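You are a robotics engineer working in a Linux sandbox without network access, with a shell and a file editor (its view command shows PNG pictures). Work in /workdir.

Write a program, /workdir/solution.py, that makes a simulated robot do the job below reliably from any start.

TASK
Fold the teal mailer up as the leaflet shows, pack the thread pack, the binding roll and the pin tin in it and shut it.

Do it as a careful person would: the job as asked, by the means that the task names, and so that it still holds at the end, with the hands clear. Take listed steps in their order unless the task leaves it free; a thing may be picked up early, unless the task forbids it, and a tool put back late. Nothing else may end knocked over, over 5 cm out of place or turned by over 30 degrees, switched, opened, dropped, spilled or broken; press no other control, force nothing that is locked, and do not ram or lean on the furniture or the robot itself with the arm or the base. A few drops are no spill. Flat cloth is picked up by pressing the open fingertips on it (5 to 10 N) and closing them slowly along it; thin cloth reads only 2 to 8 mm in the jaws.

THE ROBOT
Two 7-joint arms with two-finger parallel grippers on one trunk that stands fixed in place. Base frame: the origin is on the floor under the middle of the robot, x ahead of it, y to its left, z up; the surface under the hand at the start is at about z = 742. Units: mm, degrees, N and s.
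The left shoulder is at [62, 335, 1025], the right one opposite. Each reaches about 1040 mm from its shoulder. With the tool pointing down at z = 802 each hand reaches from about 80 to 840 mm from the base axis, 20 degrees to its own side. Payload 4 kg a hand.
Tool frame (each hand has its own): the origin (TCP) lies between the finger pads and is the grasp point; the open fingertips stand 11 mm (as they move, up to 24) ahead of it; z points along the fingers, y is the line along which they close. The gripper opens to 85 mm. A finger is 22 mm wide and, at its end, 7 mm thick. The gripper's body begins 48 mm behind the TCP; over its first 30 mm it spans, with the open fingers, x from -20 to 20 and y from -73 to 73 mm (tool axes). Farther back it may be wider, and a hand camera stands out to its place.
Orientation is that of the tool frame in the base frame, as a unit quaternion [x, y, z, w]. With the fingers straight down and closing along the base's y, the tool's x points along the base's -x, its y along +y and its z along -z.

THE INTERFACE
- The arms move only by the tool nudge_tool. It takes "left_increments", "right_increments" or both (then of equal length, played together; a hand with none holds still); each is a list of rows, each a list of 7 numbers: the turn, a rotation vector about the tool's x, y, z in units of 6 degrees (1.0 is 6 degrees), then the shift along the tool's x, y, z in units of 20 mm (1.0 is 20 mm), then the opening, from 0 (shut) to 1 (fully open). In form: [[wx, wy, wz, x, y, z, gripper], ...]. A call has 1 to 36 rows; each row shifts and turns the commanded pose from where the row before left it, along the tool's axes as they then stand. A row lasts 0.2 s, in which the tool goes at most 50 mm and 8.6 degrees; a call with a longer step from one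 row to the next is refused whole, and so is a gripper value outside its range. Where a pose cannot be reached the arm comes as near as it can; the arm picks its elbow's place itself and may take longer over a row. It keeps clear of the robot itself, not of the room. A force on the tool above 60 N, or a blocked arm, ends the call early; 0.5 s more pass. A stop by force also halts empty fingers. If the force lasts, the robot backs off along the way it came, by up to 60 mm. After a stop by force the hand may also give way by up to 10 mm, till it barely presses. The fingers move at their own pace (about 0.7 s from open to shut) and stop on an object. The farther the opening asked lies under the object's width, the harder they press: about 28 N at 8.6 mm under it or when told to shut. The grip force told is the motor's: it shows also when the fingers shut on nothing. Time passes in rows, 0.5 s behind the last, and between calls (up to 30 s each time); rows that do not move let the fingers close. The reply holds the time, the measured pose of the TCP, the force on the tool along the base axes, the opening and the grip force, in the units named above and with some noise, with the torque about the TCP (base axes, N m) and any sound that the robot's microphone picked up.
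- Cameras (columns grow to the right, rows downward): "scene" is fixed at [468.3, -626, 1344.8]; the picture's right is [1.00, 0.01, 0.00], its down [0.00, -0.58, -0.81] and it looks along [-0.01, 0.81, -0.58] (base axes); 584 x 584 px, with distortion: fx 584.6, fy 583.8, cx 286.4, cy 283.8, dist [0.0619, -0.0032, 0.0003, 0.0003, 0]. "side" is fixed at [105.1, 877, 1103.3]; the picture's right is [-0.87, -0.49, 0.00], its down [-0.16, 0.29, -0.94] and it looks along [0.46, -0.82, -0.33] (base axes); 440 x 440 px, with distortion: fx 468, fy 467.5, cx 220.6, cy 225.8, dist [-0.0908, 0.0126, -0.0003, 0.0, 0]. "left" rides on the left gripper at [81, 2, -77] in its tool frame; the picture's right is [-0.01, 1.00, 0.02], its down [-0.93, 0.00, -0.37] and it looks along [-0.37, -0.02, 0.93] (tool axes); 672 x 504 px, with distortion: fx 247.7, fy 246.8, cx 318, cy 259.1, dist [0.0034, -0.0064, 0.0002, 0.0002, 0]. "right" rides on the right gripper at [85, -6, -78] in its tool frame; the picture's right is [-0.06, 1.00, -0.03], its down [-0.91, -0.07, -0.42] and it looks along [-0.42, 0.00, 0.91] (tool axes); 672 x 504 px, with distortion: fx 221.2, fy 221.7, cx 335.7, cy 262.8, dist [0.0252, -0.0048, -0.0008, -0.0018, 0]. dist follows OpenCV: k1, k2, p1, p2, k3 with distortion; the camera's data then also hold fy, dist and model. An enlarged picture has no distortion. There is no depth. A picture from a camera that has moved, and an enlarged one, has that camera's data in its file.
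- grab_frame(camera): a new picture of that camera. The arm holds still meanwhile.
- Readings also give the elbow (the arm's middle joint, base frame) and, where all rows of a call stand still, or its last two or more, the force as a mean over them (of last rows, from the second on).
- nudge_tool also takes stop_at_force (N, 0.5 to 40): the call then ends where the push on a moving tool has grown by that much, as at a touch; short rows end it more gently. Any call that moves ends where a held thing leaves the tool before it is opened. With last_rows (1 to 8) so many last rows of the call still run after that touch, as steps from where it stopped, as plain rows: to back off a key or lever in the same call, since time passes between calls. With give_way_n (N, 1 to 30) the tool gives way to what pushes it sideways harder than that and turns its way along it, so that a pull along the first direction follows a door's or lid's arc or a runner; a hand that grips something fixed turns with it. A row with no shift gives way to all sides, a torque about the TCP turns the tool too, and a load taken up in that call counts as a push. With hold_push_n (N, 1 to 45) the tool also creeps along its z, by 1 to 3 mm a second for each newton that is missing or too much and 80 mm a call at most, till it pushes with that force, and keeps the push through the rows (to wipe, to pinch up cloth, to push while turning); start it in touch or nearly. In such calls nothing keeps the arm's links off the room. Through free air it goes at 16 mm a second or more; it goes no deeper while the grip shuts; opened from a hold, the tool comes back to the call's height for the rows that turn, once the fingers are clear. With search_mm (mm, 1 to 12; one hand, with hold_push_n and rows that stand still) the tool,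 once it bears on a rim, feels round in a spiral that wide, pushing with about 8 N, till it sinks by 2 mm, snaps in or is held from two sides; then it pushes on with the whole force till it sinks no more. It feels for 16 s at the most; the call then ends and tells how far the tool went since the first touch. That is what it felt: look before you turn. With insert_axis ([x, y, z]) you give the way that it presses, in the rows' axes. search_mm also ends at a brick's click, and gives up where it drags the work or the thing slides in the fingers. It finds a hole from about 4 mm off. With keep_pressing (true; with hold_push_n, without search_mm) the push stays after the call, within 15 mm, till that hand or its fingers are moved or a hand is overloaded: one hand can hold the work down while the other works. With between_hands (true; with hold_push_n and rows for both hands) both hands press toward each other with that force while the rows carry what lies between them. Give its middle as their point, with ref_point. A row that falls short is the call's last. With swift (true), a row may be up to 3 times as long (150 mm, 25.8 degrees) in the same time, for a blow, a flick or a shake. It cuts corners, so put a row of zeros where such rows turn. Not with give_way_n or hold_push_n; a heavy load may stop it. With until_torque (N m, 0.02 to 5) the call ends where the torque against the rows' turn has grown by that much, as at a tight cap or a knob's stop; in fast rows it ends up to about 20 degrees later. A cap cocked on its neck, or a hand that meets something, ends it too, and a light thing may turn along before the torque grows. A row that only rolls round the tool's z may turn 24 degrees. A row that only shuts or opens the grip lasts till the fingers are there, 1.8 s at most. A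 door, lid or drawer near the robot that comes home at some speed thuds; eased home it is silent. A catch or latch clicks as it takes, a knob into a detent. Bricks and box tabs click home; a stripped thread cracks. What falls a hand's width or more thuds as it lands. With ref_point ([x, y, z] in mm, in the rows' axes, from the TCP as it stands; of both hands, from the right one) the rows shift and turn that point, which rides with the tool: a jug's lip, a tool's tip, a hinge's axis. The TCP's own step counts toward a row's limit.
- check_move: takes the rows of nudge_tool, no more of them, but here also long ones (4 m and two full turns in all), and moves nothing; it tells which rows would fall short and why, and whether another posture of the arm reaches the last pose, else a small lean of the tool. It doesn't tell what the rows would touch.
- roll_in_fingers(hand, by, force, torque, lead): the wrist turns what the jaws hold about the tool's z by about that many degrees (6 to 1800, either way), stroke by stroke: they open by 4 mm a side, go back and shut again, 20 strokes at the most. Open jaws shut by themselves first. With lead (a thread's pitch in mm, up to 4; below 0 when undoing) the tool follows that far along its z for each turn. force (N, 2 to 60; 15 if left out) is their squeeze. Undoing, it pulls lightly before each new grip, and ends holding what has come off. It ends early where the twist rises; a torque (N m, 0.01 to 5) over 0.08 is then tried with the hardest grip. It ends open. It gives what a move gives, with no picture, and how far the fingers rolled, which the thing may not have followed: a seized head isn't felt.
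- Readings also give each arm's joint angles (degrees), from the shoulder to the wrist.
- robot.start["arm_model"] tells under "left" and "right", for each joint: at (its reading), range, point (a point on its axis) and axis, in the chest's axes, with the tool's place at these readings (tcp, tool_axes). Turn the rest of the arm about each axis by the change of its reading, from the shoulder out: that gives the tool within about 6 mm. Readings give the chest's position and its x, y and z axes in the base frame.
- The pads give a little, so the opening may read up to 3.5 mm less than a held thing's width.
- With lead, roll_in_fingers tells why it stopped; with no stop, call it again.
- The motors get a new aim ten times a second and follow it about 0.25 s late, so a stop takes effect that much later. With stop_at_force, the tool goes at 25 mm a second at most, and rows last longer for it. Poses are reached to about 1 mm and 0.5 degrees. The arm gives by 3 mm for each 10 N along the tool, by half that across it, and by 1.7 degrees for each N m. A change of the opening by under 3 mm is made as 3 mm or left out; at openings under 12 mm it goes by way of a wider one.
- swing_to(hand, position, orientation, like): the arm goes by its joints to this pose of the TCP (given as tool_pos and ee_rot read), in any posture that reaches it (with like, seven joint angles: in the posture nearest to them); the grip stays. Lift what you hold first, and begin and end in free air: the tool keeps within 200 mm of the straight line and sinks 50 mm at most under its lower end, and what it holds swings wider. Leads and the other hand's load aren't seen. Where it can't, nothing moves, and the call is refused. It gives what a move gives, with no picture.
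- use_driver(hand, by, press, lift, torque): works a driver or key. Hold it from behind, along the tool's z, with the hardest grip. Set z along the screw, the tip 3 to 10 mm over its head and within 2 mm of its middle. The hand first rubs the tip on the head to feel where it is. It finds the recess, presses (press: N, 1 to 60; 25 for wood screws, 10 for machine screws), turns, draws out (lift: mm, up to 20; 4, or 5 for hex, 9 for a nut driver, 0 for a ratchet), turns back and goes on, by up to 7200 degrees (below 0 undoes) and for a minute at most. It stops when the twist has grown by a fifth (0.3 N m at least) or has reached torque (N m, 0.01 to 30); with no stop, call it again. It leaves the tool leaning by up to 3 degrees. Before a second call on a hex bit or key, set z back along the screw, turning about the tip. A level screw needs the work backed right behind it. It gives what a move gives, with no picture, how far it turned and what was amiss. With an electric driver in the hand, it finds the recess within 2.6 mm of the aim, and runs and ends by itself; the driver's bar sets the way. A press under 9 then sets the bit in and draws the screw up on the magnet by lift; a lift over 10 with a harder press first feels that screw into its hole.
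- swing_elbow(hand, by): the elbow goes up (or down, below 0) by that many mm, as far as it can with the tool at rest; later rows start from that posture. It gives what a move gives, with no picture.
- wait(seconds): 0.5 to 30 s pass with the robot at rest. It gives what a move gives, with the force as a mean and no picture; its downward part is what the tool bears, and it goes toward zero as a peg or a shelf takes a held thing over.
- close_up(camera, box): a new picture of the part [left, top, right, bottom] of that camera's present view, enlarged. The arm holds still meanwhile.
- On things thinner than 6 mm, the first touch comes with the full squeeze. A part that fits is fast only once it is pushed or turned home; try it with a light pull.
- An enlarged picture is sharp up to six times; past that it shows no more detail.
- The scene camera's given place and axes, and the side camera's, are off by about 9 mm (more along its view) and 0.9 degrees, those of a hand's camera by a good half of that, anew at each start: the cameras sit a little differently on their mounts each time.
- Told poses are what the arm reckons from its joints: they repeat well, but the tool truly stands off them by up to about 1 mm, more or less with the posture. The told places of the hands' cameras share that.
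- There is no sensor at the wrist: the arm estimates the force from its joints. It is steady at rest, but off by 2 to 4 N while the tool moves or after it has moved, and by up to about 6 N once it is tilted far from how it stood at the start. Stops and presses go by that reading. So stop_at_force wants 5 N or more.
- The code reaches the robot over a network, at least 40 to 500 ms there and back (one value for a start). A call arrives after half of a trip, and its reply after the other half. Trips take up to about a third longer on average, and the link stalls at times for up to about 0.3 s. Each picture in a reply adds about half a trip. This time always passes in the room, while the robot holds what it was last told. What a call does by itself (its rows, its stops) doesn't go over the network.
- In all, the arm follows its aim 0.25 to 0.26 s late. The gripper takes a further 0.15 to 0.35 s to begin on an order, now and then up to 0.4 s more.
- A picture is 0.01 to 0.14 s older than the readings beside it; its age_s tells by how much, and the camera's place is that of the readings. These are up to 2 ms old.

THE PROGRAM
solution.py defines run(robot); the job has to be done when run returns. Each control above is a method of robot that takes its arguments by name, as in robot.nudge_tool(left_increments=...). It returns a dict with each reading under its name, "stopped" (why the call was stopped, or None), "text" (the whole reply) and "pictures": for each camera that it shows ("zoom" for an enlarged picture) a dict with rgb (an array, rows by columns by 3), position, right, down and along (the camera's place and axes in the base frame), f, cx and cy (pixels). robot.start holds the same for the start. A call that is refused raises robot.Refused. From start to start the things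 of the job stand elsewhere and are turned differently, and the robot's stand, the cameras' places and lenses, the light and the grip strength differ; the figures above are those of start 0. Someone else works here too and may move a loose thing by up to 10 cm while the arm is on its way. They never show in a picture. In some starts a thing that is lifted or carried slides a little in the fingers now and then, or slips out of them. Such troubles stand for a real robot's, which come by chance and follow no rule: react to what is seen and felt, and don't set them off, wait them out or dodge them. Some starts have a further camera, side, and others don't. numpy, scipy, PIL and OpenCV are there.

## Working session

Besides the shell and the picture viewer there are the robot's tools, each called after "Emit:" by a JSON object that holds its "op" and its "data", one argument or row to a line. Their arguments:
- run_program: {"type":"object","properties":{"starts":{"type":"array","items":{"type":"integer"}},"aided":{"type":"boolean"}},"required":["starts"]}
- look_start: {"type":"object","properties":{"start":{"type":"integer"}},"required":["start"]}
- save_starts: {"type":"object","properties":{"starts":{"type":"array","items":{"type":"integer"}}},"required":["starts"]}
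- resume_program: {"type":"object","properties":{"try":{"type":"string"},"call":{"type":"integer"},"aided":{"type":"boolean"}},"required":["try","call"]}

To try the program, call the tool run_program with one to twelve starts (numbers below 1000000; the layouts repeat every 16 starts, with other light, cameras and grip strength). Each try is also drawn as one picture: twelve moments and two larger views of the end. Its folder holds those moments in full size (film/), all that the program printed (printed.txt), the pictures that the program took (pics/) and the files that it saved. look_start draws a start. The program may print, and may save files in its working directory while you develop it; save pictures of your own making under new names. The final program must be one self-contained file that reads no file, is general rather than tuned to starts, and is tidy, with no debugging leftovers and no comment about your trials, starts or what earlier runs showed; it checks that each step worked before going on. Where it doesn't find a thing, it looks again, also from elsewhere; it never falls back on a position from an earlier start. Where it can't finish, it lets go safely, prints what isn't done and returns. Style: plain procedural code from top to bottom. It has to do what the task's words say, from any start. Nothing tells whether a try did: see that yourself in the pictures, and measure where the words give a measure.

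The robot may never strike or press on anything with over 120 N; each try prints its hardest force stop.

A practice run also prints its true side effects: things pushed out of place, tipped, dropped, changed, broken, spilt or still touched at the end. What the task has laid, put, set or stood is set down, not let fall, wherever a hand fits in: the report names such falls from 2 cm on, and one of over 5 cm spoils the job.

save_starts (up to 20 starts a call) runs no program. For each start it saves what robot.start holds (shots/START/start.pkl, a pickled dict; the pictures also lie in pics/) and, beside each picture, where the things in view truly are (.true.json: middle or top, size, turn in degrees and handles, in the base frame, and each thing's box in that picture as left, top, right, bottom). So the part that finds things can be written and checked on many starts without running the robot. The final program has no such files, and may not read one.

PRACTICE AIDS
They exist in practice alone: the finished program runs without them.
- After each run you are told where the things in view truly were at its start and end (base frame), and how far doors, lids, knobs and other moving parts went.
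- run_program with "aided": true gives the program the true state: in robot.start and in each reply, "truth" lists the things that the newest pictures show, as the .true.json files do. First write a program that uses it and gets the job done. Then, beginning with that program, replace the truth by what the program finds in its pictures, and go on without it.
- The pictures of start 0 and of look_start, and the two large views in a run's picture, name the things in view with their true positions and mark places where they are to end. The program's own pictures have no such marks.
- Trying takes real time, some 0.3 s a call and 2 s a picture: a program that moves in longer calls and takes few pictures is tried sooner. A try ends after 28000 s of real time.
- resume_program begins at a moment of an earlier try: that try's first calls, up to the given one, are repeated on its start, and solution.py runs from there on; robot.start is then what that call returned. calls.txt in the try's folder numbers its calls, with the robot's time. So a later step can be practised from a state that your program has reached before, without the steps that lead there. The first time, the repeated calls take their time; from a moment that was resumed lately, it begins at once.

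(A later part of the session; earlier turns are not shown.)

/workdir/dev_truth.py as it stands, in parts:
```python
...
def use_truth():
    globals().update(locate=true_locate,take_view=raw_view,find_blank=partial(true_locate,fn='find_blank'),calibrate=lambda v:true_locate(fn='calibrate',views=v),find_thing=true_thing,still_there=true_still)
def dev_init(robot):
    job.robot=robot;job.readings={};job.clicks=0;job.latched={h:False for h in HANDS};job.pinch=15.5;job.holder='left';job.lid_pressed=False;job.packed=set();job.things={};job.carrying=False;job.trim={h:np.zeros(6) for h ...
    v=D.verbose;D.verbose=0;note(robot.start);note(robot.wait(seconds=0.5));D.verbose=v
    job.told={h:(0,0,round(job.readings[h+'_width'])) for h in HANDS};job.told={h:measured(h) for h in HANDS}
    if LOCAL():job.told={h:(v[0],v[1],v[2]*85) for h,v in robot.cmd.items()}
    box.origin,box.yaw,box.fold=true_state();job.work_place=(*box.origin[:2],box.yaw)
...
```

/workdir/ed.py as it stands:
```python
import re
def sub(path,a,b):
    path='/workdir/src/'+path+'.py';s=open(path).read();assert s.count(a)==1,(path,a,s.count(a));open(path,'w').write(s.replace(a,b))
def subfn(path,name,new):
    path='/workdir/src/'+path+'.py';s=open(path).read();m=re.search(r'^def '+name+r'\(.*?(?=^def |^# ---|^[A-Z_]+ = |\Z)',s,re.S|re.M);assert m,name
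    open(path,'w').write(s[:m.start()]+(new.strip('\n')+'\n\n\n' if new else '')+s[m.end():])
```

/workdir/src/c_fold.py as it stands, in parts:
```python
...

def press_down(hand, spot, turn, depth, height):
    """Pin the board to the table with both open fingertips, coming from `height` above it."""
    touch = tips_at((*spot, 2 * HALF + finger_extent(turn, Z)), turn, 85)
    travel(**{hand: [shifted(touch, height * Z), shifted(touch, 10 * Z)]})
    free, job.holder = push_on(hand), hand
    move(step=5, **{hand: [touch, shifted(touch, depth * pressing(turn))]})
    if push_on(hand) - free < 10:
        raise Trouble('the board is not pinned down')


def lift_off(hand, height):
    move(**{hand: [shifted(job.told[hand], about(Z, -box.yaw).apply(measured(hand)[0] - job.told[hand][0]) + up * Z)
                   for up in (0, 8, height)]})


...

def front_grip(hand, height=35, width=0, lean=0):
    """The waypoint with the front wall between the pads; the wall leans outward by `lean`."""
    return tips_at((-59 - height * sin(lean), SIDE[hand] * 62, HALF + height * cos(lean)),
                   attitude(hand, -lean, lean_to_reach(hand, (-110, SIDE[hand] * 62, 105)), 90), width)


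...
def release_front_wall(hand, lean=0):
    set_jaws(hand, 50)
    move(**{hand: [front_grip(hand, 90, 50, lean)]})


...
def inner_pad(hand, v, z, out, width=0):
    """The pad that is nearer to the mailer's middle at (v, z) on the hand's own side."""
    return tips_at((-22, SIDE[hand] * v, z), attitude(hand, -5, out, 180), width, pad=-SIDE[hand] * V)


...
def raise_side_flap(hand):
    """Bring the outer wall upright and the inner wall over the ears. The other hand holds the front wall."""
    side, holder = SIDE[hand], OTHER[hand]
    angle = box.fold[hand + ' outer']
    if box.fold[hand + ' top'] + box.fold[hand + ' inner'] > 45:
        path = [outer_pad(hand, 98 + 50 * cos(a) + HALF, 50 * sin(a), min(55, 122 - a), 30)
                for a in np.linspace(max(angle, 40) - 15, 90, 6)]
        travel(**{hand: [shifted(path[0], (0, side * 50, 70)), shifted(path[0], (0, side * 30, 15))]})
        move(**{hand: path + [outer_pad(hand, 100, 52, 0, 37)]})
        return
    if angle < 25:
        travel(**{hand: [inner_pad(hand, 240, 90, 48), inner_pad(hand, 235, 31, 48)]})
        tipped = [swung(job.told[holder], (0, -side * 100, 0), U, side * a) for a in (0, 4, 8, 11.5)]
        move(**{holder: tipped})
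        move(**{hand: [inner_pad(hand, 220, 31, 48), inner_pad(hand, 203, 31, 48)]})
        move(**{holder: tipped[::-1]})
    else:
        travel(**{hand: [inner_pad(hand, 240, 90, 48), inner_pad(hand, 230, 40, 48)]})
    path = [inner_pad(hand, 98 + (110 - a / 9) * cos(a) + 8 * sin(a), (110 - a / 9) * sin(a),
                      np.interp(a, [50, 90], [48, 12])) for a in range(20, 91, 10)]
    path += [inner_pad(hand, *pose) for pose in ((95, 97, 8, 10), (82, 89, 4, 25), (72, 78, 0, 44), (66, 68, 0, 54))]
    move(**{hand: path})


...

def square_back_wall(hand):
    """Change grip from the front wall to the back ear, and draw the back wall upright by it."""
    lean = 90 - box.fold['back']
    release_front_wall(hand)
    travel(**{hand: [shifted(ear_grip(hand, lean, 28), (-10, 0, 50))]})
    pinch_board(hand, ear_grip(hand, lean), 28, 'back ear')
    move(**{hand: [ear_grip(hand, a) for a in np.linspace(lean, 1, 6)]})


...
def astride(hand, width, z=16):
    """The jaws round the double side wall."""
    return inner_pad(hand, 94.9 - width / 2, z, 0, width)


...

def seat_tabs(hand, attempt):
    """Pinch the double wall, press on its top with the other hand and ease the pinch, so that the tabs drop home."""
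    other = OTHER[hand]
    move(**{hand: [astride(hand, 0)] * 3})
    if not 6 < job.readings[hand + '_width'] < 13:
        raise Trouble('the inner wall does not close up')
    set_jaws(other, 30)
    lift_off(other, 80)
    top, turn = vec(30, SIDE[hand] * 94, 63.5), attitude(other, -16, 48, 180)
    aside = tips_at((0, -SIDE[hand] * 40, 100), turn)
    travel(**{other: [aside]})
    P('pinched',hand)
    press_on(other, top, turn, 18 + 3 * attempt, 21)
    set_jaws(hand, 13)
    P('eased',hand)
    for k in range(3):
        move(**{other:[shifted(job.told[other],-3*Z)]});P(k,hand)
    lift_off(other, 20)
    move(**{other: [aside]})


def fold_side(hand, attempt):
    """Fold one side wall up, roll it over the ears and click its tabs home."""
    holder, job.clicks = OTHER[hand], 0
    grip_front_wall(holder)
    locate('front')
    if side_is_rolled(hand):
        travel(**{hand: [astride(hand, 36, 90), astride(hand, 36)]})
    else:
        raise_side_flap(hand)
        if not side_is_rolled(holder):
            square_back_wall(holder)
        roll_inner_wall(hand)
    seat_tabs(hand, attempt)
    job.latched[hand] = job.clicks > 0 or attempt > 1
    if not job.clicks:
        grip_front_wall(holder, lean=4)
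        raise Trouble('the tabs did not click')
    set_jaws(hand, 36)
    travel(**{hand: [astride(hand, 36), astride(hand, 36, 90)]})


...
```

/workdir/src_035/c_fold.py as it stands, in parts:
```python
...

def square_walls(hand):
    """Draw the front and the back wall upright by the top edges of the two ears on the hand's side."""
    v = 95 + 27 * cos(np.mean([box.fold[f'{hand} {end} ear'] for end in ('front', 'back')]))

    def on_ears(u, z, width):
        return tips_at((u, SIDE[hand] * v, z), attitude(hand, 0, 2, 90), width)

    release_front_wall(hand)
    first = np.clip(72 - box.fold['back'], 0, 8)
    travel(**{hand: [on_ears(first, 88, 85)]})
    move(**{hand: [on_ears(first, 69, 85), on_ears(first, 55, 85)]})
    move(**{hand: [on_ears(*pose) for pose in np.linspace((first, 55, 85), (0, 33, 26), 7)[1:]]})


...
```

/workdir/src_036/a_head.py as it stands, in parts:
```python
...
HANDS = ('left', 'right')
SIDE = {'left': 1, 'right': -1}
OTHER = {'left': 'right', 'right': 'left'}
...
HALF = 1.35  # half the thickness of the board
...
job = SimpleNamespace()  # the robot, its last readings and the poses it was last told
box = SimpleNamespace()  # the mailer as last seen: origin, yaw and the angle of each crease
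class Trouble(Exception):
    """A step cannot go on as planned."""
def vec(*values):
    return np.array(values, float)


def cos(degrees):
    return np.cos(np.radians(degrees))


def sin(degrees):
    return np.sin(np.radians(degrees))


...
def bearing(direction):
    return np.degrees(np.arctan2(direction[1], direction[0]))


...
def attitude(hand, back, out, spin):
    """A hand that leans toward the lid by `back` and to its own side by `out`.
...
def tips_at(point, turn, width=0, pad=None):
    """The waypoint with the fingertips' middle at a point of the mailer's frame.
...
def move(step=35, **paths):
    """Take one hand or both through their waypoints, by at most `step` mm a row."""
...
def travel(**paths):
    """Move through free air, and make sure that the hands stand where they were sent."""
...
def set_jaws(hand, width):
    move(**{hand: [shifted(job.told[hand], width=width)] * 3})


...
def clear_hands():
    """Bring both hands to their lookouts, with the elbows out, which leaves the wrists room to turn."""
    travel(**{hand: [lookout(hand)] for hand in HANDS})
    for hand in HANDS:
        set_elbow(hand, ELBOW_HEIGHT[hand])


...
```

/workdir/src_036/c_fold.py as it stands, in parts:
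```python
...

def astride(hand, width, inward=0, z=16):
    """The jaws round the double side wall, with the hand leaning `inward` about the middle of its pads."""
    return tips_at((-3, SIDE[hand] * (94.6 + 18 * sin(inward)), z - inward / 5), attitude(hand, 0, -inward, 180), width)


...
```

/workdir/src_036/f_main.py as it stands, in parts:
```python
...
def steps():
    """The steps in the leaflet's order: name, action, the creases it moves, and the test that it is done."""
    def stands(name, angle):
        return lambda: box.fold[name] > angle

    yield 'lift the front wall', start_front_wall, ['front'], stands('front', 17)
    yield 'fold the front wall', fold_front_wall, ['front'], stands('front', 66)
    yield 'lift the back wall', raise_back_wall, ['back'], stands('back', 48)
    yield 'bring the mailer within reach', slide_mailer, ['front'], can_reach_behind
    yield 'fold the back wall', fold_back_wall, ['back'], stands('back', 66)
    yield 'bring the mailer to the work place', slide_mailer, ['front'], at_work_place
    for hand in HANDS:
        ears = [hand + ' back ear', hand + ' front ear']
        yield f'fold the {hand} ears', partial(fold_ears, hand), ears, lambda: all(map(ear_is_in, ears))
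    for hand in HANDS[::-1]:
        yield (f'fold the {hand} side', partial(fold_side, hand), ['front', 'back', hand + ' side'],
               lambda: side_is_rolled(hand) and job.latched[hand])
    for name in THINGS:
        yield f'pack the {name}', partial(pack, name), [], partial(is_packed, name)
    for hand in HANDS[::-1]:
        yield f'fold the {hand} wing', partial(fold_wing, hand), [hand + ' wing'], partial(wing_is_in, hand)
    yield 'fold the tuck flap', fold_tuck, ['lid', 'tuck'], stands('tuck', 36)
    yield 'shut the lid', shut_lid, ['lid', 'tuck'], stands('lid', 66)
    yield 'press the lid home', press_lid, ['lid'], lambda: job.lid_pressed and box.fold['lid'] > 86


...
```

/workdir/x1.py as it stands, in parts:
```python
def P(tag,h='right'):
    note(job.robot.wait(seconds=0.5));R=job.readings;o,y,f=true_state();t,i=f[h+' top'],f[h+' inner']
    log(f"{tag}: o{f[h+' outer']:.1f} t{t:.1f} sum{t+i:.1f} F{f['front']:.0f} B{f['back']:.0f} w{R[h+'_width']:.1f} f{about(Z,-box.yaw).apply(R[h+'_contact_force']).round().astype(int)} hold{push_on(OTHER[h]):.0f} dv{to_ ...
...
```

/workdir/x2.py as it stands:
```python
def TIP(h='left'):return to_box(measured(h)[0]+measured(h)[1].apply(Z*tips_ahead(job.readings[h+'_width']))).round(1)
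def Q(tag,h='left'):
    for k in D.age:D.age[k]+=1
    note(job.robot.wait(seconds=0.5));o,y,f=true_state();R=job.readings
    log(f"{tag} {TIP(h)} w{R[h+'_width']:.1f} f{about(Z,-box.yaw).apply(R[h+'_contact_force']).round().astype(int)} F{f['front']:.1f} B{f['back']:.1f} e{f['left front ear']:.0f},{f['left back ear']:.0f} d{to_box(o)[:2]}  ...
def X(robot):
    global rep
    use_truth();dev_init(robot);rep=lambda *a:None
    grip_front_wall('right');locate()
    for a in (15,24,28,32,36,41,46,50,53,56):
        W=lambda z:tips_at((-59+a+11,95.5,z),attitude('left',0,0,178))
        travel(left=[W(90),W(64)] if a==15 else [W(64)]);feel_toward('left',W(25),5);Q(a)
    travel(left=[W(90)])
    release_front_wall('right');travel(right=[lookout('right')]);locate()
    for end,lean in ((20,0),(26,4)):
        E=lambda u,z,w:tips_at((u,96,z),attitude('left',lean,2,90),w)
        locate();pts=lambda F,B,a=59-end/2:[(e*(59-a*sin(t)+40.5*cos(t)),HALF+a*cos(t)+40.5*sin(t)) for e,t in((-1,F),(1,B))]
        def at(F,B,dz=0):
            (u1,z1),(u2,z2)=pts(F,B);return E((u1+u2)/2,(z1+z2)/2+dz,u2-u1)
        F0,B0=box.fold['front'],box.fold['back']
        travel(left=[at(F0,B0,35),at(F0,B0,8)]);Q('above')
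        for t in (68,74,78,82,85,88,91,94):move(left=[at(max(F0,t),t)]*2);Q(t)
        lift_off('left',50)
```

```bash
cd /workdir && W=150 ./lg '038*'
```

```text
# 038_start67
   ! ["stopped in row 3 (left hand): the force on the tool changed by as much as was asked; the commanded pose now lies on the row's line"]
15 [-32.6  94.7  57.5] w0.0 f[-2 -1  3] F89.9 B62.7 e86,86 d[-0.2 -1. ] yaw0.0
   ! ["stopped in row 3 (left hand): the force on the tool changed by as much as was asked; the commanded pose now lies on the row's line"]
24 [-23.8  95.8  56.8] w0.0 f[-2  1  3] F90.0 B62.7 e87,86 d[-0.2 -1. ] yaw0.0
   ! ["stopped in row 3 (left hand): the force on the tool changed by as much as was asked; the commanded pose now lies on the row's line"]
28 [-19.8  96.   56.5] w0.0 f[-1  0  2] F90.0 B62.7 e87,86 d[-0.2 -1. ] yaw0.0
   ! ["stopped in row 3 (left hand): the force on the tool changed by as much as was asked; the commanded pose now lies on the row's line"]
32 [-16.   95.4  55.7] w0.0 f[1 1 2] F89.8 B62.7 e86,86 d[0. 0.] yaw0.0
   ! ["stopped in row 4 (left hand): the force on the tool changed by as much as was asked; the commanded pose now lies on the row's line"]
36 [-11.8  95.3  52.4] w0.0 f[1 0 1] F89.9 B62.7 e87,86 d[0. 0.] yaw0.6
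   ! ["stopped in row 5 (left hand): the force on the tool changed by as much as was asked; the commanded pose now lies on the row's line"]
41 [-6.8 95.1 49.7] w0.0 f[-1  0  2] F89.9 B63.1 e88,86 d[-0.2 -1. ] yaw0.0
   ! ["stopped in row 5 (left hand): the force on the tool changed by as much as was asked; the commanded pose now lies on the row's line"]
46 [-2.9 95.7 47.8] w0.0 f[ 0 -1  2] F89.9 B63.3 e87,86 d[-0.2 -1. ] yaw0.0
   ! ["stopped in row 5 (left hand): the force on the tool changed by as much as was asked; the commanded pose now lies on the row's line"]
50 [ 2.2 95.5 44.9] w0.0 f[1 0 2] F89.9 B63.4 e87,86 d[-0.2 -1. ] yaw0.0
   ! ["stopped in row 6 (left hand): the force on the tool changed by as much as was asked; the commanded pose now lies on the row's line"]
53 [ 5.1 95.4 43.3] w0.0 f[0 1 0] F90.0 B63.6 e87,86 d[-0.2 -1. ] yaw0.0
   ! ["stopped in row 6 (left hand): the force on the tool changed by as much as was asked; the commanded pose now lies on the row's line"]
56 [ 7.1 95.8 41.2] w0.0 f[0 2 3] F89.5 B64.2 e87,86 d[ 0.8 -1.2] yaw0.0
above [ 4.6 95.2 65.3] w56.2 f[2 2 2] F73.1 B64.2 e87,86 d[0. 0.] yaw0.0
68 [ 3.4 95.4 58. ] w52.6 f[1 1 9] F75.1 B71.9 e87,86 d[0. 0.] yaw0.0
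74 [ 1.1 95.8 55. ] w42.8 f[2 2 7] F79.7 B78.1 e87,85 d[0. 0.] yaw0.0
78 [ 1.4 96.  53.8] w38.2 f[1 1 6] F81.6 B80.2 e87,85 d[0. 0.] yaw0.0
82 [ 1.5 95.7 50.7] w33.1 f[0 3 8] F85.4 B83.5 e87,86 d[0. 0.] yaw0.0
85 [ 0.8 95.4 47.6] w25.2 f[-1  0  8] F88.1 B86.5 e88,86 d[0. 0.] yaw0.0
88 [ 1.  95.6 46.4] w22.7 f[-1  0  9] F89.3 B87.4 e87,86 d[0. 0.] yaw0.0
91 [ 0.4 95.7 42.6] w17.6 f[-2  1  6] F90.9 B85.8 e87,86 d[0. 0.] yaw0.6
94 [ 0.8 95.5 40.8] w14.8 f[-2  0  9] F91.7 B87.5 e87,86 d[0. 0.] yaw0.6
above [ 0.9 95.9 62.2] w54.0 f[1 1 3] F73.1 B72.1 e88,85 d[0. 0.] yaw-0.6
68 [ 3.3 95.9 57.6] w59.0 f[0 2 7] F73.0 B75.7 e87,85 d[0. 0.] yaw-0.6
74 [ 1.4 95.9 54.8] w50.0 f[0 1 7] F78.0 B81.2 e87,85 d[0. 0.] yaw-0.6
78 [ 1.8 95.8 53.1] w43.6 f[-2  1  7] F80.8 B83.8 e87,85 d[0. 0.] yaw-0.6
82 [ 1.7 95.4 51. ] w36.4 f[-2  0  7] F84.7 B85.1 e88,86 d[0. 0.] yaw-0.6
85 [ 2.1 95.5 49.6] w33.1 f[-2 -1 11] F86.5 B86.2 e88,86 d[0. 0.] yaw-0.6
88 [ 1.9 96.1 47.1] w28.8 f[ 0  0 10] F90.3 B86.8 e87,85 d[0. 0.] yaw-0.6
91 [ 1.9 96.  45.7] w23.8 f[-3  1 12] F92.3 B86.7 e87,85 d[0. 0.] yaw-0.6
94 [ 2.  95.6 44.6] w20.9 f[ 0  1 14] F92.3 B86.8 e87,86 d[0. 0.] yaw-0.6
```

```bash
cd /workdir
python3 - <<'E'
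from ed import *
import re
old=open('src_036/c_fold.py').read()
def fn(n):return re.search(r'def '+n+r'\(.*?(?=\n\n\ndef |\n\n\n#|\Z)',old,re.S).group(0)+'\n'
s=open('src/c_fold.py').read()
s=re.sub(r'def press_on\(.*?\n\n\n','',s,flags=re.S);s=re.sub(r'def pressing\(.*?\n\n\n','',s,flags=re.S);s=re.sub(r'def ear_grip\(.*?\n\n\n','',s,flags=re.S)
s=s.replace('tips_at((-22, SIDE','tips_at((0, SIDE')
open('src/c_fold.py','w').write(s)
subfn('c_fold','press_down',fn('press_down'))
subfn('c_fold','astride','''def astride(hand, width, inward=0, z=16):
    """The jaws round the double side wall, with the hand leaning `inward` about the middle of its pads."""
    return tips_at((0, SIDE[hand] * (94.6 + 18 * sin(inward)), z - inward / 5), attitude(hand, -5, -inward, 180), width)
''')
subfn('c_fold','square_back_wall','''def on_ears(hand, front, back, above):
    """A fingertip on the slanted edge of each of the hand's ears, with the front and back wall at these angles."""
    fore, aft = (vec(end * (59 - out * sin(a) + up * cos(a)), SIDE[hand] * 97, HALF + out * cos(a) + up * sin(a))
                 for end, a, out, up in ((-1, front, 49, 44.1), (1, back, 41.5, 48.5)))
    turn = attitude(hand, -bearing((aft - fore)[::2]), 2, 90)
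    return tips_at((fore + aft) / 2 + above * Z, turn, np.linalg.norm(aft - fore) - 14)


def square_walls(hand):
    """Draw the front and the back wall upright by their ears; a side wall only rolls over them within a few degrees."""
    move(**{hand: [front_grip(hand, lean=lean) for lean in (4, 8)]})
    release_front_wall(hand, lean=8)
    travel(**{hand: [on_ears(hand, 80, box.fold['back'], 25)]})
    locate('front', 'back')
    first = vec(box.fold['front'], box.fold['back'])
    travel(**{hand: [on_ears(hand, *first, 6)] * 2})
    move(**{hand: [on_ears(hand, *first, -4.5)]});P('land',OTHER[hand])
    move(**{hand: [on_ears(hand, *angles, -4.5) for angles in np.linspace(first, (88, 88), 7)]});P('sq',OTHER[hand])
''')
subfn('c_fold','seat_tabs','''def seat_tabs(hand, attempt):
    """Pinch the double wall and lean the shut jaws inward, so that the inner pad drags the tabs into their slots."""
    P('rolled',hand)
    move(**{hand: [astride(hand, 0)] * 3})
    if not 6 < job.readings[hand + '_width'] < 13:
        raise Trouble('the inner wall does not close up')
    P('pinch',hand)
    if job.told[OTHER[hand]][2] == 0:
        set_jaws(OTHER[hand], 30)
    lift_off(OTHER[hand], 70)
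    move(**{hand: [astride(hand, 0, inward) for inward in np.linspace(0, 18 + 2 * attempt, 6)]})
    P('lean',hand)
''')
subfn('c_fold','fold_side',fn('fold_side').replace('square_back_wall','square_walls'))
sub('f_main',"""    for hand in HANDS[::-1]:
        yield (f'fold the {hand} side'""","""    for hand in HANDS:
        yield (f'fold the {hand} side'""")
E
sed -i 's/^    note(job.robot.wait(seconds=0.5));R=job.readings;o,y,f=true_state();t,i/    for k in D.age:D.age[k]+=1\n&/; s/F{f\[.front.\]:.0f} B{f\[.back.\]:.0f} w/F{f["front"]:.1f} B{f["back"]:.1f} w/' x1.py
./mk 'use_truth();dev_init(robot);globals().update(TRIES=1);do("left side","right side");P(1);P(2,"left")' x1.py
```

```text
(no output)
```

Emit:
{"op": "resume_program", "data": {
  "try": "036_start67",
  "call": 154,
  "aided": true
}}

```text
start 67: the program ran to its end; ended at 347 s after 36 calls; force stops 0; side effects: none; picture: runs/039_start67/film.png
truly, at the start (base frame, mm): teal mailer middle [364.0, 142.0, 748.0], turned -98.0 degrees; thread pack middle [386.0, -296.0, 763.0], turned 17.0 degrees; teal mailer inside top [368.0, 141.0, 749.0], turned -98.0 degrees; binding roll middle [375.0, -198.0, 766.0], turned -148.0 degrees; pin tin middle [390.0, -376.0, 760.0], turned -9.0 degrees; order tray middle [396.0, -271.0, 752.0], turned 2.0 degrees; teal mailer back wall middle [452.0, 129.0, 748.0], turned to -0.0 degrees (shut 90.0, open 0.0); teal mailer lid middle [538.0, 117.0, 748.0], turned to -0.0 degrees (shut 90.0, open 0.0); teal mailer right back ear middle [434.0, 10.0, 748.0], turned to 0.0 degrees (shut 90.0, open 0.0); teal mailer right lid wing middle [524.0, 9.0, 748.0], turned to 0.0 degrees (shut 90.0, open 0.0); teal mailer right outer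 wall middle [346.0, 15.0, 748.0], turned to -0.0 degrees (shut 90.0, open 0.0); teal mailer left back ear middle [468.0, 249.0, 748.0], turned to 0.0 degrees (shut 90.0, open 0.0); teal mailer left lid wing middle [555.0, 225.0, 748.0], turned to 0.0 degrees (shut 90.0, open 0.0); teal mailer right wall top middle [342.0, -18.0, 748.0], turned to 0.0 degrees (shut 90.0, open 0.0); teal mailer left outer wall middle [382.0, 268.0, 748.0], turned to -0.0 degrees (shut 90.0, open 0.0); teal mailer tuck flap middle [621.0, 105.0, 748.0], turned to -0.0 degrees (shut 90.0, open 0.0)
truly, at the end (base frame, mm): teal mailer middle [428.0, 213.0, 748.0], turned -80.0 degrees; thread pack middle [386.0, -296.0, 763.0], turned 17.0 degrees; teal mailer inside top [432.0, 214.0, 749.0], turned -80.0 degrees; binding roll middle [375.0, -198.0, 766.0], turned -148.0 degrees; pin tin middle [390.0, -376.0, 760.0], turned -9.0 degrees; teal mailer left lid wing middle [500.0, 336.0, 861.0], turned to 9.0 degrees (shut 90.0, open 0.0); teal mailer left inner wall middle [394.0, 403.0, 749.0], turned to -0.0 degrees (shut 90.0, open 0.0); teal mailer right inner wall middle [463.0, 23.0, 749.0], turned to 0.2 degrees (shut 90.0, open 0.0); teal mailer left wall top middle [400.0, 371.0, 748.0], turned to 0.0 degrees (shut 90.0, open 0.0); teal mailer right front ear middle [403.0, 110.0, 783.0], turned to 86.6 degrees (shut 90.0, open 0.0); teal mailer right wall top middle [457.0, 55.0, 748.0], turned to -0.2 degrees (shut 90.0, open 0.0); teal mailer left back ear middle [453.0, 315.0, 783.0], turned to 86.7 degrees (shut 90.0, open 0.0); teal mailer left outer wall middle [406.0, 339.0, 748.0], turned to 0.6 degrees (shut 90.0, open 0.0); teal mailer left front ear middle [368.0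, 299.0, 783.0], turned to 87.9 degrees (shut 90.0, open 0.0); teal mailer right lid wing middle [541.0, 123.0, 860.0], turned to 1.1 degrees (shut 90.0, open 0.0); teal mailer right outer wall middle [451.0, 87.0, 748.0], turned to 0.5 degrees (shut 90.0, open 0.0)
truly, parts that move: teal mailer back wall turns from 90 (shut) to 0 (open) degrees: -0 at the start, -0 to 85.4 on the way, 72.3 at the end; teal mailer lid turns from 90 (shut) to 0 (open) degrees: -0 at the start, -0.8 to -0 on the way, -0.8 at the end; teal mailer right back ear turns from 90 (shut) to 0 (open) degrees: 0 at the start, 0 to 87.4 on the way, 86.8 at the end; teal mailer right lid wing turns from 90 (shut) to 0 (open) degrees: 0 at the start, 0 to 1.1 on the way, 1.1 at the end; teal mailer right outer wall turns from 90 (shut) to 0 (open) degrees: -0 at the start, -0 to 1.5 on the way, 0.5 at the end; teal mailer left back ear turns from 90 (shut) to 0 (open) degrees: 0 at the start, 0 to 90.3 on the way, 86.7 at the end; teal mailer left lid wing turns from 90 (shut) to 0 (open) degrees: 0 at the start, 0 to 9.1 on the way, 9 at the end; teal mailer right wall top turns from 90 (shut) to 0 (open) degrees: 0 at the start, -0.3 to 0 on the way, -0.2 at the end
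Trying again: the inner wall does not close up
```

```bash
cd /workdir && W=150 ./lg '039*'
```

```text
# 039_start67
== fold_side left 0 call 2
travel t287 r[-59,-62,106] f[-0,0,-0] w61 | F=73 B=63 lfe=88 lbe=86 lw=9 rfe=88 rbe=87 x=427 y=220 yaw=11
pinch_board t290 r[-59,-62,37] f[-1,-0,-1] w3 | F=90 y=217
raise_side_f t295 r[-59,-66,44] f[-0,0,-1] w3 | F=87 x=430 y=208 tilt=3
raise_side_f t298 r[-59,-58,38] f[1,-0,3] w3 | F=90 x=428 y=217 tilt=0
square_walls t303 r[-64,-62,38] f[0,0,4] w3 | F=82 y=213
set_jaws t306 r[-64,-61,40] f[1,-1,-2] w50 | F=73
land: o0.7 t0.0 sum0.0 F74.0 B62.7 w53.6 f[0 1 2] hold5 dv0.0 tilt0
square_walls t316 r[5,-97,49] f[0,0,4] w17 | F=80 B=85
sq: o0.6 t0.0 sum0.0 F80.1 B85.3 w53.6 f[1 1 2] hold4 dv0.0 tilt0
rolled: o0.6 t0.0 sum0.0 F80.1 B85.3 w10.4 f[-1  2  2] hold4 dv0.0 tilt0
seat_tabs t324 l[-0,94,16] f[-1,1,1] w3 | lfe=90 lbe=90 x=430
>> Trying again: the inner wall does not close up
let_go t326 l[-0,94,16] f[-0,1,2] w20 | lfe=88 lbe=87
let_go t331 r[6,-96,56] f[2,-0,6] w38 | F=73 B=73
let_go t332 r[-6,-100,116] f[0,-0,-3] w37 | F=71 x=428
Traceback (most recent call last):
  File "solution.py", line 1110, in run
    use_truth();dev_init(robot);globals().update(TRIES=1);do("left side","right side");P(1);P(2,"left")
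                                                          ~~^^^^^^^^^^^^^^^^^^^^^^^^^^
  File "solution.py", line 1073, in do
    if a<=i<=b:carry_out(*s)
               ~~~~~~~~~^^^^
  File "solution.py", line 1044, in carry_out
    _carry_out(act,moved,is_done)
    ~~~~~~~~~~^^^^^^^^^^^^^^^^^^^
  File "solution.py", line 965, in carry_out
    raise Trouble(f'it did not hold after {TRIES} tries')
<run_path>.Trouble: it did not hold after 1 tries
```

```bash
cd /workdir
python3 - <<'E'
from ed import *
sub('c_fold',"(0, -side * 100, 0), U, side * a) for a in (0, 4, 8, 11.5)]","(0, -side * 165, 0), U, side * a) for a in (0, 2.5, 5, 7.5)]")
sub('c_fold',"def front_grip(hand, height=35,","def front_grip(hand, height=29,")
s=open('x2.py').read()
s=s[:s.index('def X')].replace("h='left'","h='right'").replace("'left ","'right ")+'''def X(robot):
    global rep
    use_truth();dev_init(robot);rep=lambda *a:None;h='right'
    def on(F,B,above):
        fore,aft=(vec(du+end*(59-out*sin(a)+up*cos(a)),-97,HALF+out*cos(a)+up*sin(a)) for end,a,out in((-1,F,a1),(1,B,a2)) for up in[44.2+.58*(49-out)])
        return tips_at((fore+aft)/2+above*Z,attitude(h,-bearing((aft-fore)[::2]),2,90),np.linalg.norm(aft-fore)-14)
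    for a1,a2,sink,n in((44,38,7.5,7),(42,42,7.5,7),(44,38,7.5,13),(44,38,10,7),(47,39,9,7),(41,35,8,7)):
        for du in(0,-1.5,1.5):
            locate();first=vec(box.fold['front'],box.fold['back'])
            travel(right=[on(*first,30),on(*first,6),on(*first,6)])
            move(right=[on(*first,-sink)])
            move(right=[on(*a,-sink) for a in np.linspace(first,(88,88),n)]);Q((a1,a2,sink,n,du))
            lift_off(h,35)
'''
open('x2.py','w').write(s)
E
./mk 'X(robot)' x1.py x2.py
```

```text
(no output)
```

Emit:
{"op": "resume_program", "data": {
  "try": "036_start67",
  "call": 154,
  "aided": true
}}

```text
start 67: the program ran to its end; ended at 467 s after 110 calls; force stops 0; side effects: none; picture: runs/040_start67/film.png
truly, at the start (base frame, mm): teal mailer middle [364.0, 142.0, 748.0], turned -98.0 degrees; thread pack middle [386.0, -296.0, 763.0], turned 17.0 degrees; teal mailer inside top [368.0, 141.0, 749.0], turned -98.0 degrees; binding roll middle [375.0, -198.0, 766.0], turned -148.0 degrees; pin tin middle [390.0, -376.0, 760.0], turned -9.0 degrees; order tray middle [396.0, -271.0, 752.0], turned 2.0 degrees; teal mailer back wall middle [452.0, 129.0, 748.0], turned to -0.0 degrees (shut 90.0, open 0.0); teal mailer lid middle [538.0, 117.0, 748.0], turned to -0.0 degrees (shut 90.0, open 0.0); teal mailer right back ear middle [434.0, 10.0, 748.0], turned to 0.0 degrees (shut 90.0, open 0.0); teal mailer right lid wing middle [524.0, 9.0, 748.0], turned to 0.0 degrees (shut 90.0, open 0.0); teal mailer right outer wall middle [346.0, 15.0, 748.0], turned to -0.0 degrees (shut 90.0, open 0.0); teal mailer left back ear middle [468.0, 249.0, 748.0], turned to 0.0 degrees (shut 90.0, open 0.0); teal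 mailer left lid wing middle [555.0, 225.0, 748.0], turned to 0.0 degrees (shut 90.0, open 0.0); teal mailer right wall top middle [342.0, -18.0, 748.0], turned to 0.0 degrees (shut 90.0, open 0.0); teal mailer left outer wall middle [382.0, 268.0, 748.0], turned to -0.0 degrees (shut 90.0, open 0.0); teal mailer tuck flap middle [621.0, 105.0, 748.0], turned to -0.0 degrees (shut 90.0, open 0.0)
truly, at the end (base frame, mm): teal mailer middle [426.0, 220.0, 748.0], turned -79.0 degrees; thread pack middle [386.0, -296.0, 763.0], turned 17.0 degrees; teal mailer inside top [430.0, 221.0, 749.0], turned -79.0 degrees; binding roll middle [375.0, -198.0, 766.0], turned -148.0 degrees; pin tin middle [390.0, -376.0, 760.0], turned -9.0 degrees; teal mailer right back ear middle [486.0, 133.0, 783.0], turned to 86.4 degrees (shut 90.0, open 0.0); teal mailer right front ear middle [402.0, 117.0, 782.0], turned to 86.3 degrees (shut 90.0, open 0.0); teal mailer right lid wing middle [541.0, 132.0, 859.0], turned to -0.6 degrees (shut 90.0, open 0.0); teal mailer right outer wall middle [450.0, 94.0, 748.0], turned to 0.0 degrees (shut 90.0, open 0.0); teal mailer right wall top middle [456.0, 62.0, 748.0], turned to -0.3 degrees (shut 90.0, open 0.0); teal mailer lid middle [520.0, 238.0, 858.0], turned to -1.4 degrees (shut 90.0, open 0.0); teal mailer back wall middle [492.0, 233.0, 776.0], turned to 72.1 degrees (shut 90.0, open 0.0); teal mailer right inner wall middle [462.0, 30.0, 748.0], turned to 0.2 degrees (shut 90.0, open 0.0); teal mailer front wall middle [359.0, 207.0, 776.0], turned to 73.1 degrees (shut 90.0, open 0.0); teal mailer left lid wing middle [497.0, 344.0, 860.0], turned to 9.0 degrees (shut 90.0, open 0.0); teal mailer left inner wall middle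 [389.0, 410.0, 748.0], turned to 0.0 degrees (shut 90.0, open 0.0)
truly, parts that move: teal mailer back wall turns from 90 (shut) to 0 (open) degrees: -0 at the start, -0 to 91.9 on the way, 72.1 at the end; teal mailer lid turns from 90 (shut) to 0 (open) degrees: -0 at the start, -4 to -0 on the way, -1.4 at the end; teal mailer right back ear turns from 90 (shut) to 0 (open) degrees: 0 at the start, 0 to 89.2 on the way, 86.4 at the end; teal mailer right lid wing turns from 90 (shut) to 0 (open) degrees: 0 at the start, -0.6 to 1.1 on the way, -0.6 at the end; teal mailer right outer wall turns from 90 (shut) to 0 (open) degrees: -0 at the start, -0 to -0 on the way, 0 at the end; teal mailer left back ear turns from 90 (shut) to 0 (open) degrees: 0 at the start, 0 to 86.5 on the way, 86.5 at the end; teal mailer left lid wing turns from 90 (shut) to 0 (open) degrees: 0 at the start, 0 to 9.1 on the way, 9 at the end; teal mailer right wall top turns from 90 (shut) to 0 (open) degrees: 0 at the start, -0.3 to 0 on the way, -0.3 at the end
```

```bash
cd /workdir && W=130 ./lg '040*'
```

```text
# 040_start67
(44, 38, 7.5, 7, 0) [  3.7 -95.2  48.6] w25.9 f[ 1 -1  5] F89.6 B89.8 e89,89 d[0. 0.] yaw-0.0
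(44, 38, 7.5, 7, -1.5) [  1.3 -95.1  48.3] w24.1 f[ 0 -1  4] F91.3 B90.6 e89,89 d[0. 0.] yaw-0.0
(44, 38, 7.5, 7, 1.5) [  4.4 -95.1  48.2] w25.2 f[ 0 -1  4] F89.3 B90.4 e88,89 d[0. 0.] yaw-0.0
(42, 42, 7.5, 7, 0) [  0.7 -95.7  48.5] w22.3 f[ 0 -1  6] F90.5 B88.0 e88,88 d[0. 0.] yaw0.0
(42, 42, 7.5, 7, -1.5) [ -1.1 -95.6  47.5] w23.8 f[-1 -2  4] F91.6 B88.0 e88,88 d[ 1.  -0.2] yaw0.0
(42, 42, 7.5, 7, 1.5) [  1.5 -95.3  48.7] w22.7 f[3 2 4] F88.4 B88.3 e89,88 d[0. 0.] yaw0.0
(44, 38, 7.5, 13, 0) [  3.2 -95.1  49.1] w24.5 f[ 0 -1  5] F89.5 B90.4 e88,89 d[0. 0.] yaw-0.0
(44, 38, 7.5, 13, -1.5) [  1.2 -95.6  48.3] w23.0 f[0 1 5] F91.3 B90.6 e89,89 d[0. 0.] yaw-0.0
(44, 38, 7.5, 13, 1.5) [  4.  -94.8  49.1] w25.9 f[ 0 -1  4] F87.0 B89.0 e89,89 d[0. 0.] yaw-0.0
(44, 38, 10, 7, 0) [  3.6 -95.3  46.8] w24.8 f[1 0 3] F89.1 B91.1 e88,88 d[0. 0.] yaw0.0
(44, 38, 10, 7, -1.5) [  2.1 -97.2  44.6] w25.6 f[1 0 5] F91.9 B90.5 e87,87 d[0. 0.] yaw0.0
(44, 38, 10, 7, 1.5) [  6.1 -96.4  46.2] w25.6 f[ 0 -1  7] F89.5 B90.1 e87,88 d[0. 0.] yaw0.0
(47, 39, 9, 7, 0) [  4.6 -96.8  44.9] w20.5 f[ 0 -2  5] F89.6 B91.4 e87,87 d[0. 0.] yaw0.0
(47, 39, 9, 7, -1.5) [  3.6 -96.6  44.4] w20.2 f[ 0 -1  5] F92.2 B91.6 e88,87 d[0. 0.] yaw0.0
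(47, 39, 9, 7, 1.5) [  6.4 -97.   44.5] w20.9 f[1 0 5] F89.5 B91.9 e88,88 d[0. 0.] yaw0.0
(41, 35, 8, 7, 0) [  4.1 -96.6  48.6] w31.0 f[1 1 6] F89.1 B90.2 e88,88 d[0. 0.] yaw0.0
(41, 35, 8, 7, -1.5) [  3.2 -96.2  48.4] w31.7 f[ 1 -1  6] F90.5 B90.2 e88,88 d[0. 0.] yaw0.0
(41, 35, 8, 7, 1.5) [  5.8 -96.4  48.9] w31.0 f[1 1 5] F87.2 B89.6 e86,87 d[0. 0.] yaw0.0
```

```bash
cd /workdir
python3 - <<'E'
from ed import *
sub('c_fold',"((-1, front, 49, 44.1), (1, back, 41.5, 48.5))","((-1, front, 42, 48.3), (1, back, 36, 51.7))")
sub('c_fold',"*first, -4.5)]});P('land',OTHER[hand])","*first, -8)]})")
sub('c_fold',"*angles, -4.5) for angles in np.linspace(first, (88, 88), 7)","*angles, -8) for angles in np.linspace(first, (86.5, 86), 8)")
E
./mk 'use_truth();dev_init(robot);globals().update(TRIES=1);do("left side","right side");P(1);P(2,"left")' x1.py
```

```text
(no output)
```

Emit:
{"op": "resume_program", "data": {
  "try": "036_start67",
  "call": 154,
  "aided": true
}}

```text
start 67: the program ran to its end; ended at 401 s after 65 calls; force stops 0; side effects: none; picture: runs/041_start67/film.png
truly, at the start (base frame, mm): teal mailer middle [364.0, 142.0, 748.0], turned -98.0 degrees; thread pack middle [386.0, -296.0, 763.0], turned 17.0 degrees; teal mailer inside top [368.0, 141.0, 749.0], turned -98.0 degrees; binding roll middle [375.0, -198.0, 766.0], turned -148.0 degrees; pin tin middle [390.0, -376.0, 760.0], turned -9.0 degrees; order tray middle [396.0, -271.0, 752.0], turned 2.0 degrees; teal mailer back wall middle [452.0, 129.0, 748.0], turned to -0.0 degrees (shut 90.0, open 0.0); teal mailer lid middle [538.0, 117.0, 748.0], turned to -0.0 degrees (shut 90.0, open 0.0); teal mailer right back ear middle [434.0, 10.0, 748.0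], turned to 0.0 degrees (shut 90.0, open 0.0); teal mailer right lid wing middle [524.0, 9.0, 748.0], turned to 0.0 degrees (shut 90.0, open 0.0); teal mailer right outer wall middle [346.0, 15.0, 748.0], turned to -0.0 degrees (shut 90.0, open 0.0); teal mailer left back ear middle [468.0, 249.0, 748.0], turned to 0.0 degrees (shut 90.0, open 0.0); teal mailer left lid wing middle [555.0, 225.0, 748.0], turned to 0.0 degrees (shut 90.0, open 0.0); teal mailer right wall top middle [342.0, -18.0, 748.0], turned to 0.0 degrees (shut 90.0, open 0.0); teal mailer left outer wall middle [382.0, 268.0, 748.0], turned to -0.0 degrees (shut 90.0, open 0.0); teal mailer tuck flap middle [621.0, 105.0, 748.0], turned to -0.0 degrees (shut 90.0, open 0.0)
truly, at the end (base frame, mm): teal mailer middle [429.0, 214.0, 748.0], turned -79.0 degrees; thread pack middle [386.0, -296.0, 763.0], turned 17.0 degrees; teal mailer inside top [433.0, 215.0, 749.0], turned -79.0 degrees; binding roll middle [375.0, -198.0, 766.0], turned -148.0 degrees; pin tin middle [390.0, -376.0, 760.0], turned -9.0 degrees; teal mailer left lid wing middle [465.0, 332.0, 865.0], turned to 9.0 degrees (shut 90.0, open 0.0); teal mailer left wall top middle [411.0, 308.0, 807.0], turned to 81.4 degrees (shut 90.0, open 0.0); teal mailer right lid wing middle [510.0, 119.0, 865.0], turned to -0.7 degrees (shut 90.0, open 0.0); teal mailer right wall top middle [447.0, 121.0, 808.0], turned to 77.1 degrees (shut 90.0, open 0.0); teal mailer left outer wall middle [410.0, 311.0, 778.0], turned to 89.6 degrees (shut 90.0, open 0.0); teal mailer right front ear middle [415.0, 115.0, 777.0], turned to 89.5 degrees (shut 90.0, open 0.0); teal mailer left back ear middle [444.0, 314.0, 776.0], turned to 89.5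 degrees (shut 90.0, open 0.0); teal mailer left inner wall middle [412.0, 304.0, 779.0], turned to 97.8 degrees (shut 90.0, open 0.0); teal mailer right outer wall middle [448.0, 118.0, 778.0], turned to 89.7 degrees (shut 90.0, open 0.0); teal mailer right inner wall middle [447.0, 125.0, 779.0], turned to 102.0 degrees (shut 90.0, open 0.0); teal mailer left front ear middle [378.0, 301.0, 777.0], turned to 89.5 degrees (shut 90.0, open 0.0)
truly, parts that move: teal mailer back wall turns from 90 (shut) to 0 (open) degrees: -0 at the start, -0 to 89.5 on the way, 89.5 at the end; teal mailer lid turns from 90 (shut) to 0 (open) degrees: -0 at the start, -1.5 to -0 on the way, -1 at the end; teal mailer right back ear turns from 90 (shut) to 0 (open) degrees: 0 at the start, 0 to 90 on the way, 89.5 at the end; teal mailer right lid wing turns from 90 (shut) to 0 (open) degrees: 0 at the start, -0.7 to 1.1 on the way, -0.7 at the end; teal mailer right outer wall turns from 90 (shut) to 0 (open) degrees: -0 at the start, -0 to 90.4 on the way, 89.7 at the end; teal mailer left back ear turns from 90 (shut) to 0 (open) degrees: 0 at the start, 0 to 98.2 on the way, 89.5 at the end; teal mailer left lid wing turns from 90 (shut) to 0 (open) degrees: 0 at the start, 0 to 9.1 on the way, 9 at the end; teal mailer right wall top turns from 90 (shut) to 0 (open) degrees: 0 at the start, -0.3 to 98.4 on the way, 77.1 at the end
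Trying again: the tabs did not click
```

```bash
cd /workdir && W=150 ./lg '041*'
```

```text
# 041_start67
== fold_side left 0 call 2
travel t286 r[-59,-61,108] f[1,-1,-1] w60 | F=73 B=63 lfe=88 lbe=86 lw=9 rfe=88 rbe=87 x=427 y=220 yaw=11
pinch_board t289 r[-59,-61,32] f[1,1,1] w3 | F=90 y=217
raise_side_f t295 r[-58,-63,45] f[1,-0,-1] w3 | F=86 ro=6 y=215 tilt=8
raise_side_f t296 l[-1,202,31] f[-1,2,1] w0 | lo=5 lt=2
raise_side_f t298 r[-58,-58,32] f[1,0,0] w3 | F=90 lo=18 lt=8 li=7 ro=1 x=429 y=217 tilt=0
raise_side_f t302 l[0,91,70] f[-1,-1,8] w54 | lfe=90 lbe=98 lo=90 lt=48 li=31
square_walls t303 r[-62,-60,31] f[2,0,-1] w3 | F=82 li=35 y=214
release_fron t306 r[-73,-61,92] f[1,0,-3] w50 | lt=46 li=38
square_walls t313 r[4,-95,51] f[2,0,7] w32 | F=86 B=88 lbe=91 lt=49
sq: o90.4 t48.6 sum86.5 F86.0 B88.3 w53.6 f[-1  0  3] hold6 dv0.0 tilt0
roll_inner_w t316 l[0,86,35] f[1,1,3] w43 | lt=97
roll_inner_w t317 l[-0,83,16] f[-1,-2,3] w35 | li=53
roll_inner_w t320 l[0,94,13] f[-0,-1,2] w11 | lt=70 li=109
rolled: o89.9 t69.4 sum178.7 F86.4 B89.4 w10.8 f[ 2 -1  0] hold5 dv-0.2 tilt0
pinch: o89.9 t70.9 sum180.1 F86.3 B89.5 w9.4 f[-1  3 -1] hold6 dv-0.2 tilt1
   ! ['left OOR: row 6 (row 6: the arm would meet the other arm; short by 1.0 mm and 4.0 degrees)', 'heard: click, click']
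seat_tabs t327 l[1,95,16] f[-2,2,10] w17 | lt=81 li=99 x=431 y=212
lean: o90.4 t81.3 sum180.4 F86.4 B89.5 w16.6 f[-2  2 10] hold-1 dv-2.5 tilt1
set_jaws t330 l[1,98,14] f[-0,1,2] w36 | y=214
== fold_side right 0 call 33
pinch_board t342 l[-59,62,30] f[0,1,2] w3 | F=90
raise_side_f t350 l[-59,66,43] f[-0,-0,1] w3 | tilt=8
raise_side_f t351 r[1,-202,33] f[0,-1,-3] w0 | ro=4 y=216
raise_side_f t352 l[-59,62,30] f[-0,1,2] w3 | ro=18 rt=8 ri=7 y=214 tilt=0
raise_side_f t356 r[0,-92,70] f[-1,-1,1] w54 | rfe=90 rbe=90 ro=90 rt=68 ri=12
roll_inner_w t358 r[0,-86,38] f[2,1,3] w43 | rt=98 ri=33
roll_inner_w t359 r[1,-83,18] f[0,1,-1] w35 | ri=52
roll_inner_w t361 r[1,-93,17] f[0,0,2] w14 | rt=71 ri=103
rolled: o89.5 t70.7 sum174.8 F90.1 B89.4 w13.7 f[0 1 2] hold-0 dv0.0 tilt0
seat_tabs t364 r[0,-95,17] f[1,-3,-2] w9 | ri=110
pinch: o90.0 t70.2 sum180.1 F90.1 B89.4 w9.4 f[ 1 -4 -2] hold2 dv1.0 tilt0
set_jaws t366 l[-59,61,31] f[0,-1,2] w30 | x=429 y=216
   ! ['right OOR: row 5 (row 5: the arm would meet the other arm; short by 1.0 mm and 4.0 degrees)']
seat_tabs t370 r[1,-93,21] f[0,-3,7] w12 | rt=77 ri=103
lean: o90.4 t78.1 sum180.3 F90.1 B89.5 w11.5 f[-1 -1  6] hold0 dv2.0 tilt1
pinch_board t376 l[-60,61,30] f[1,-1,3] w3 | y=214
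>> Trying again: the tabs did not click
Traceback (most recent call last):
  File "solution.py", line 1110, in run
    use_truth();dev_init(robot);globals().update(TRIES=1);do("left side","right side");P(1);P(2,"left")
                                                          ~~^^^^^^^^^^^^^^^^^^^^^^^^^^
  File "solution.py", line 1073, in do
    if a<=i<=b:carry_out(*s)
               ~~~~~~~~~^^^^
  File "solution.py", line 1044, in carry_out
    _carry_out(act,moved,is_done)
    ~~~~~~~~~~^^^^^^^^^^^^^^^^^^^
  File "solution.py", line 965, in carry_out
    raise Trouble(f'it did not hold after {TRIES} tries')
<run_path>.Trouble: it did not hold after 1 tries
```

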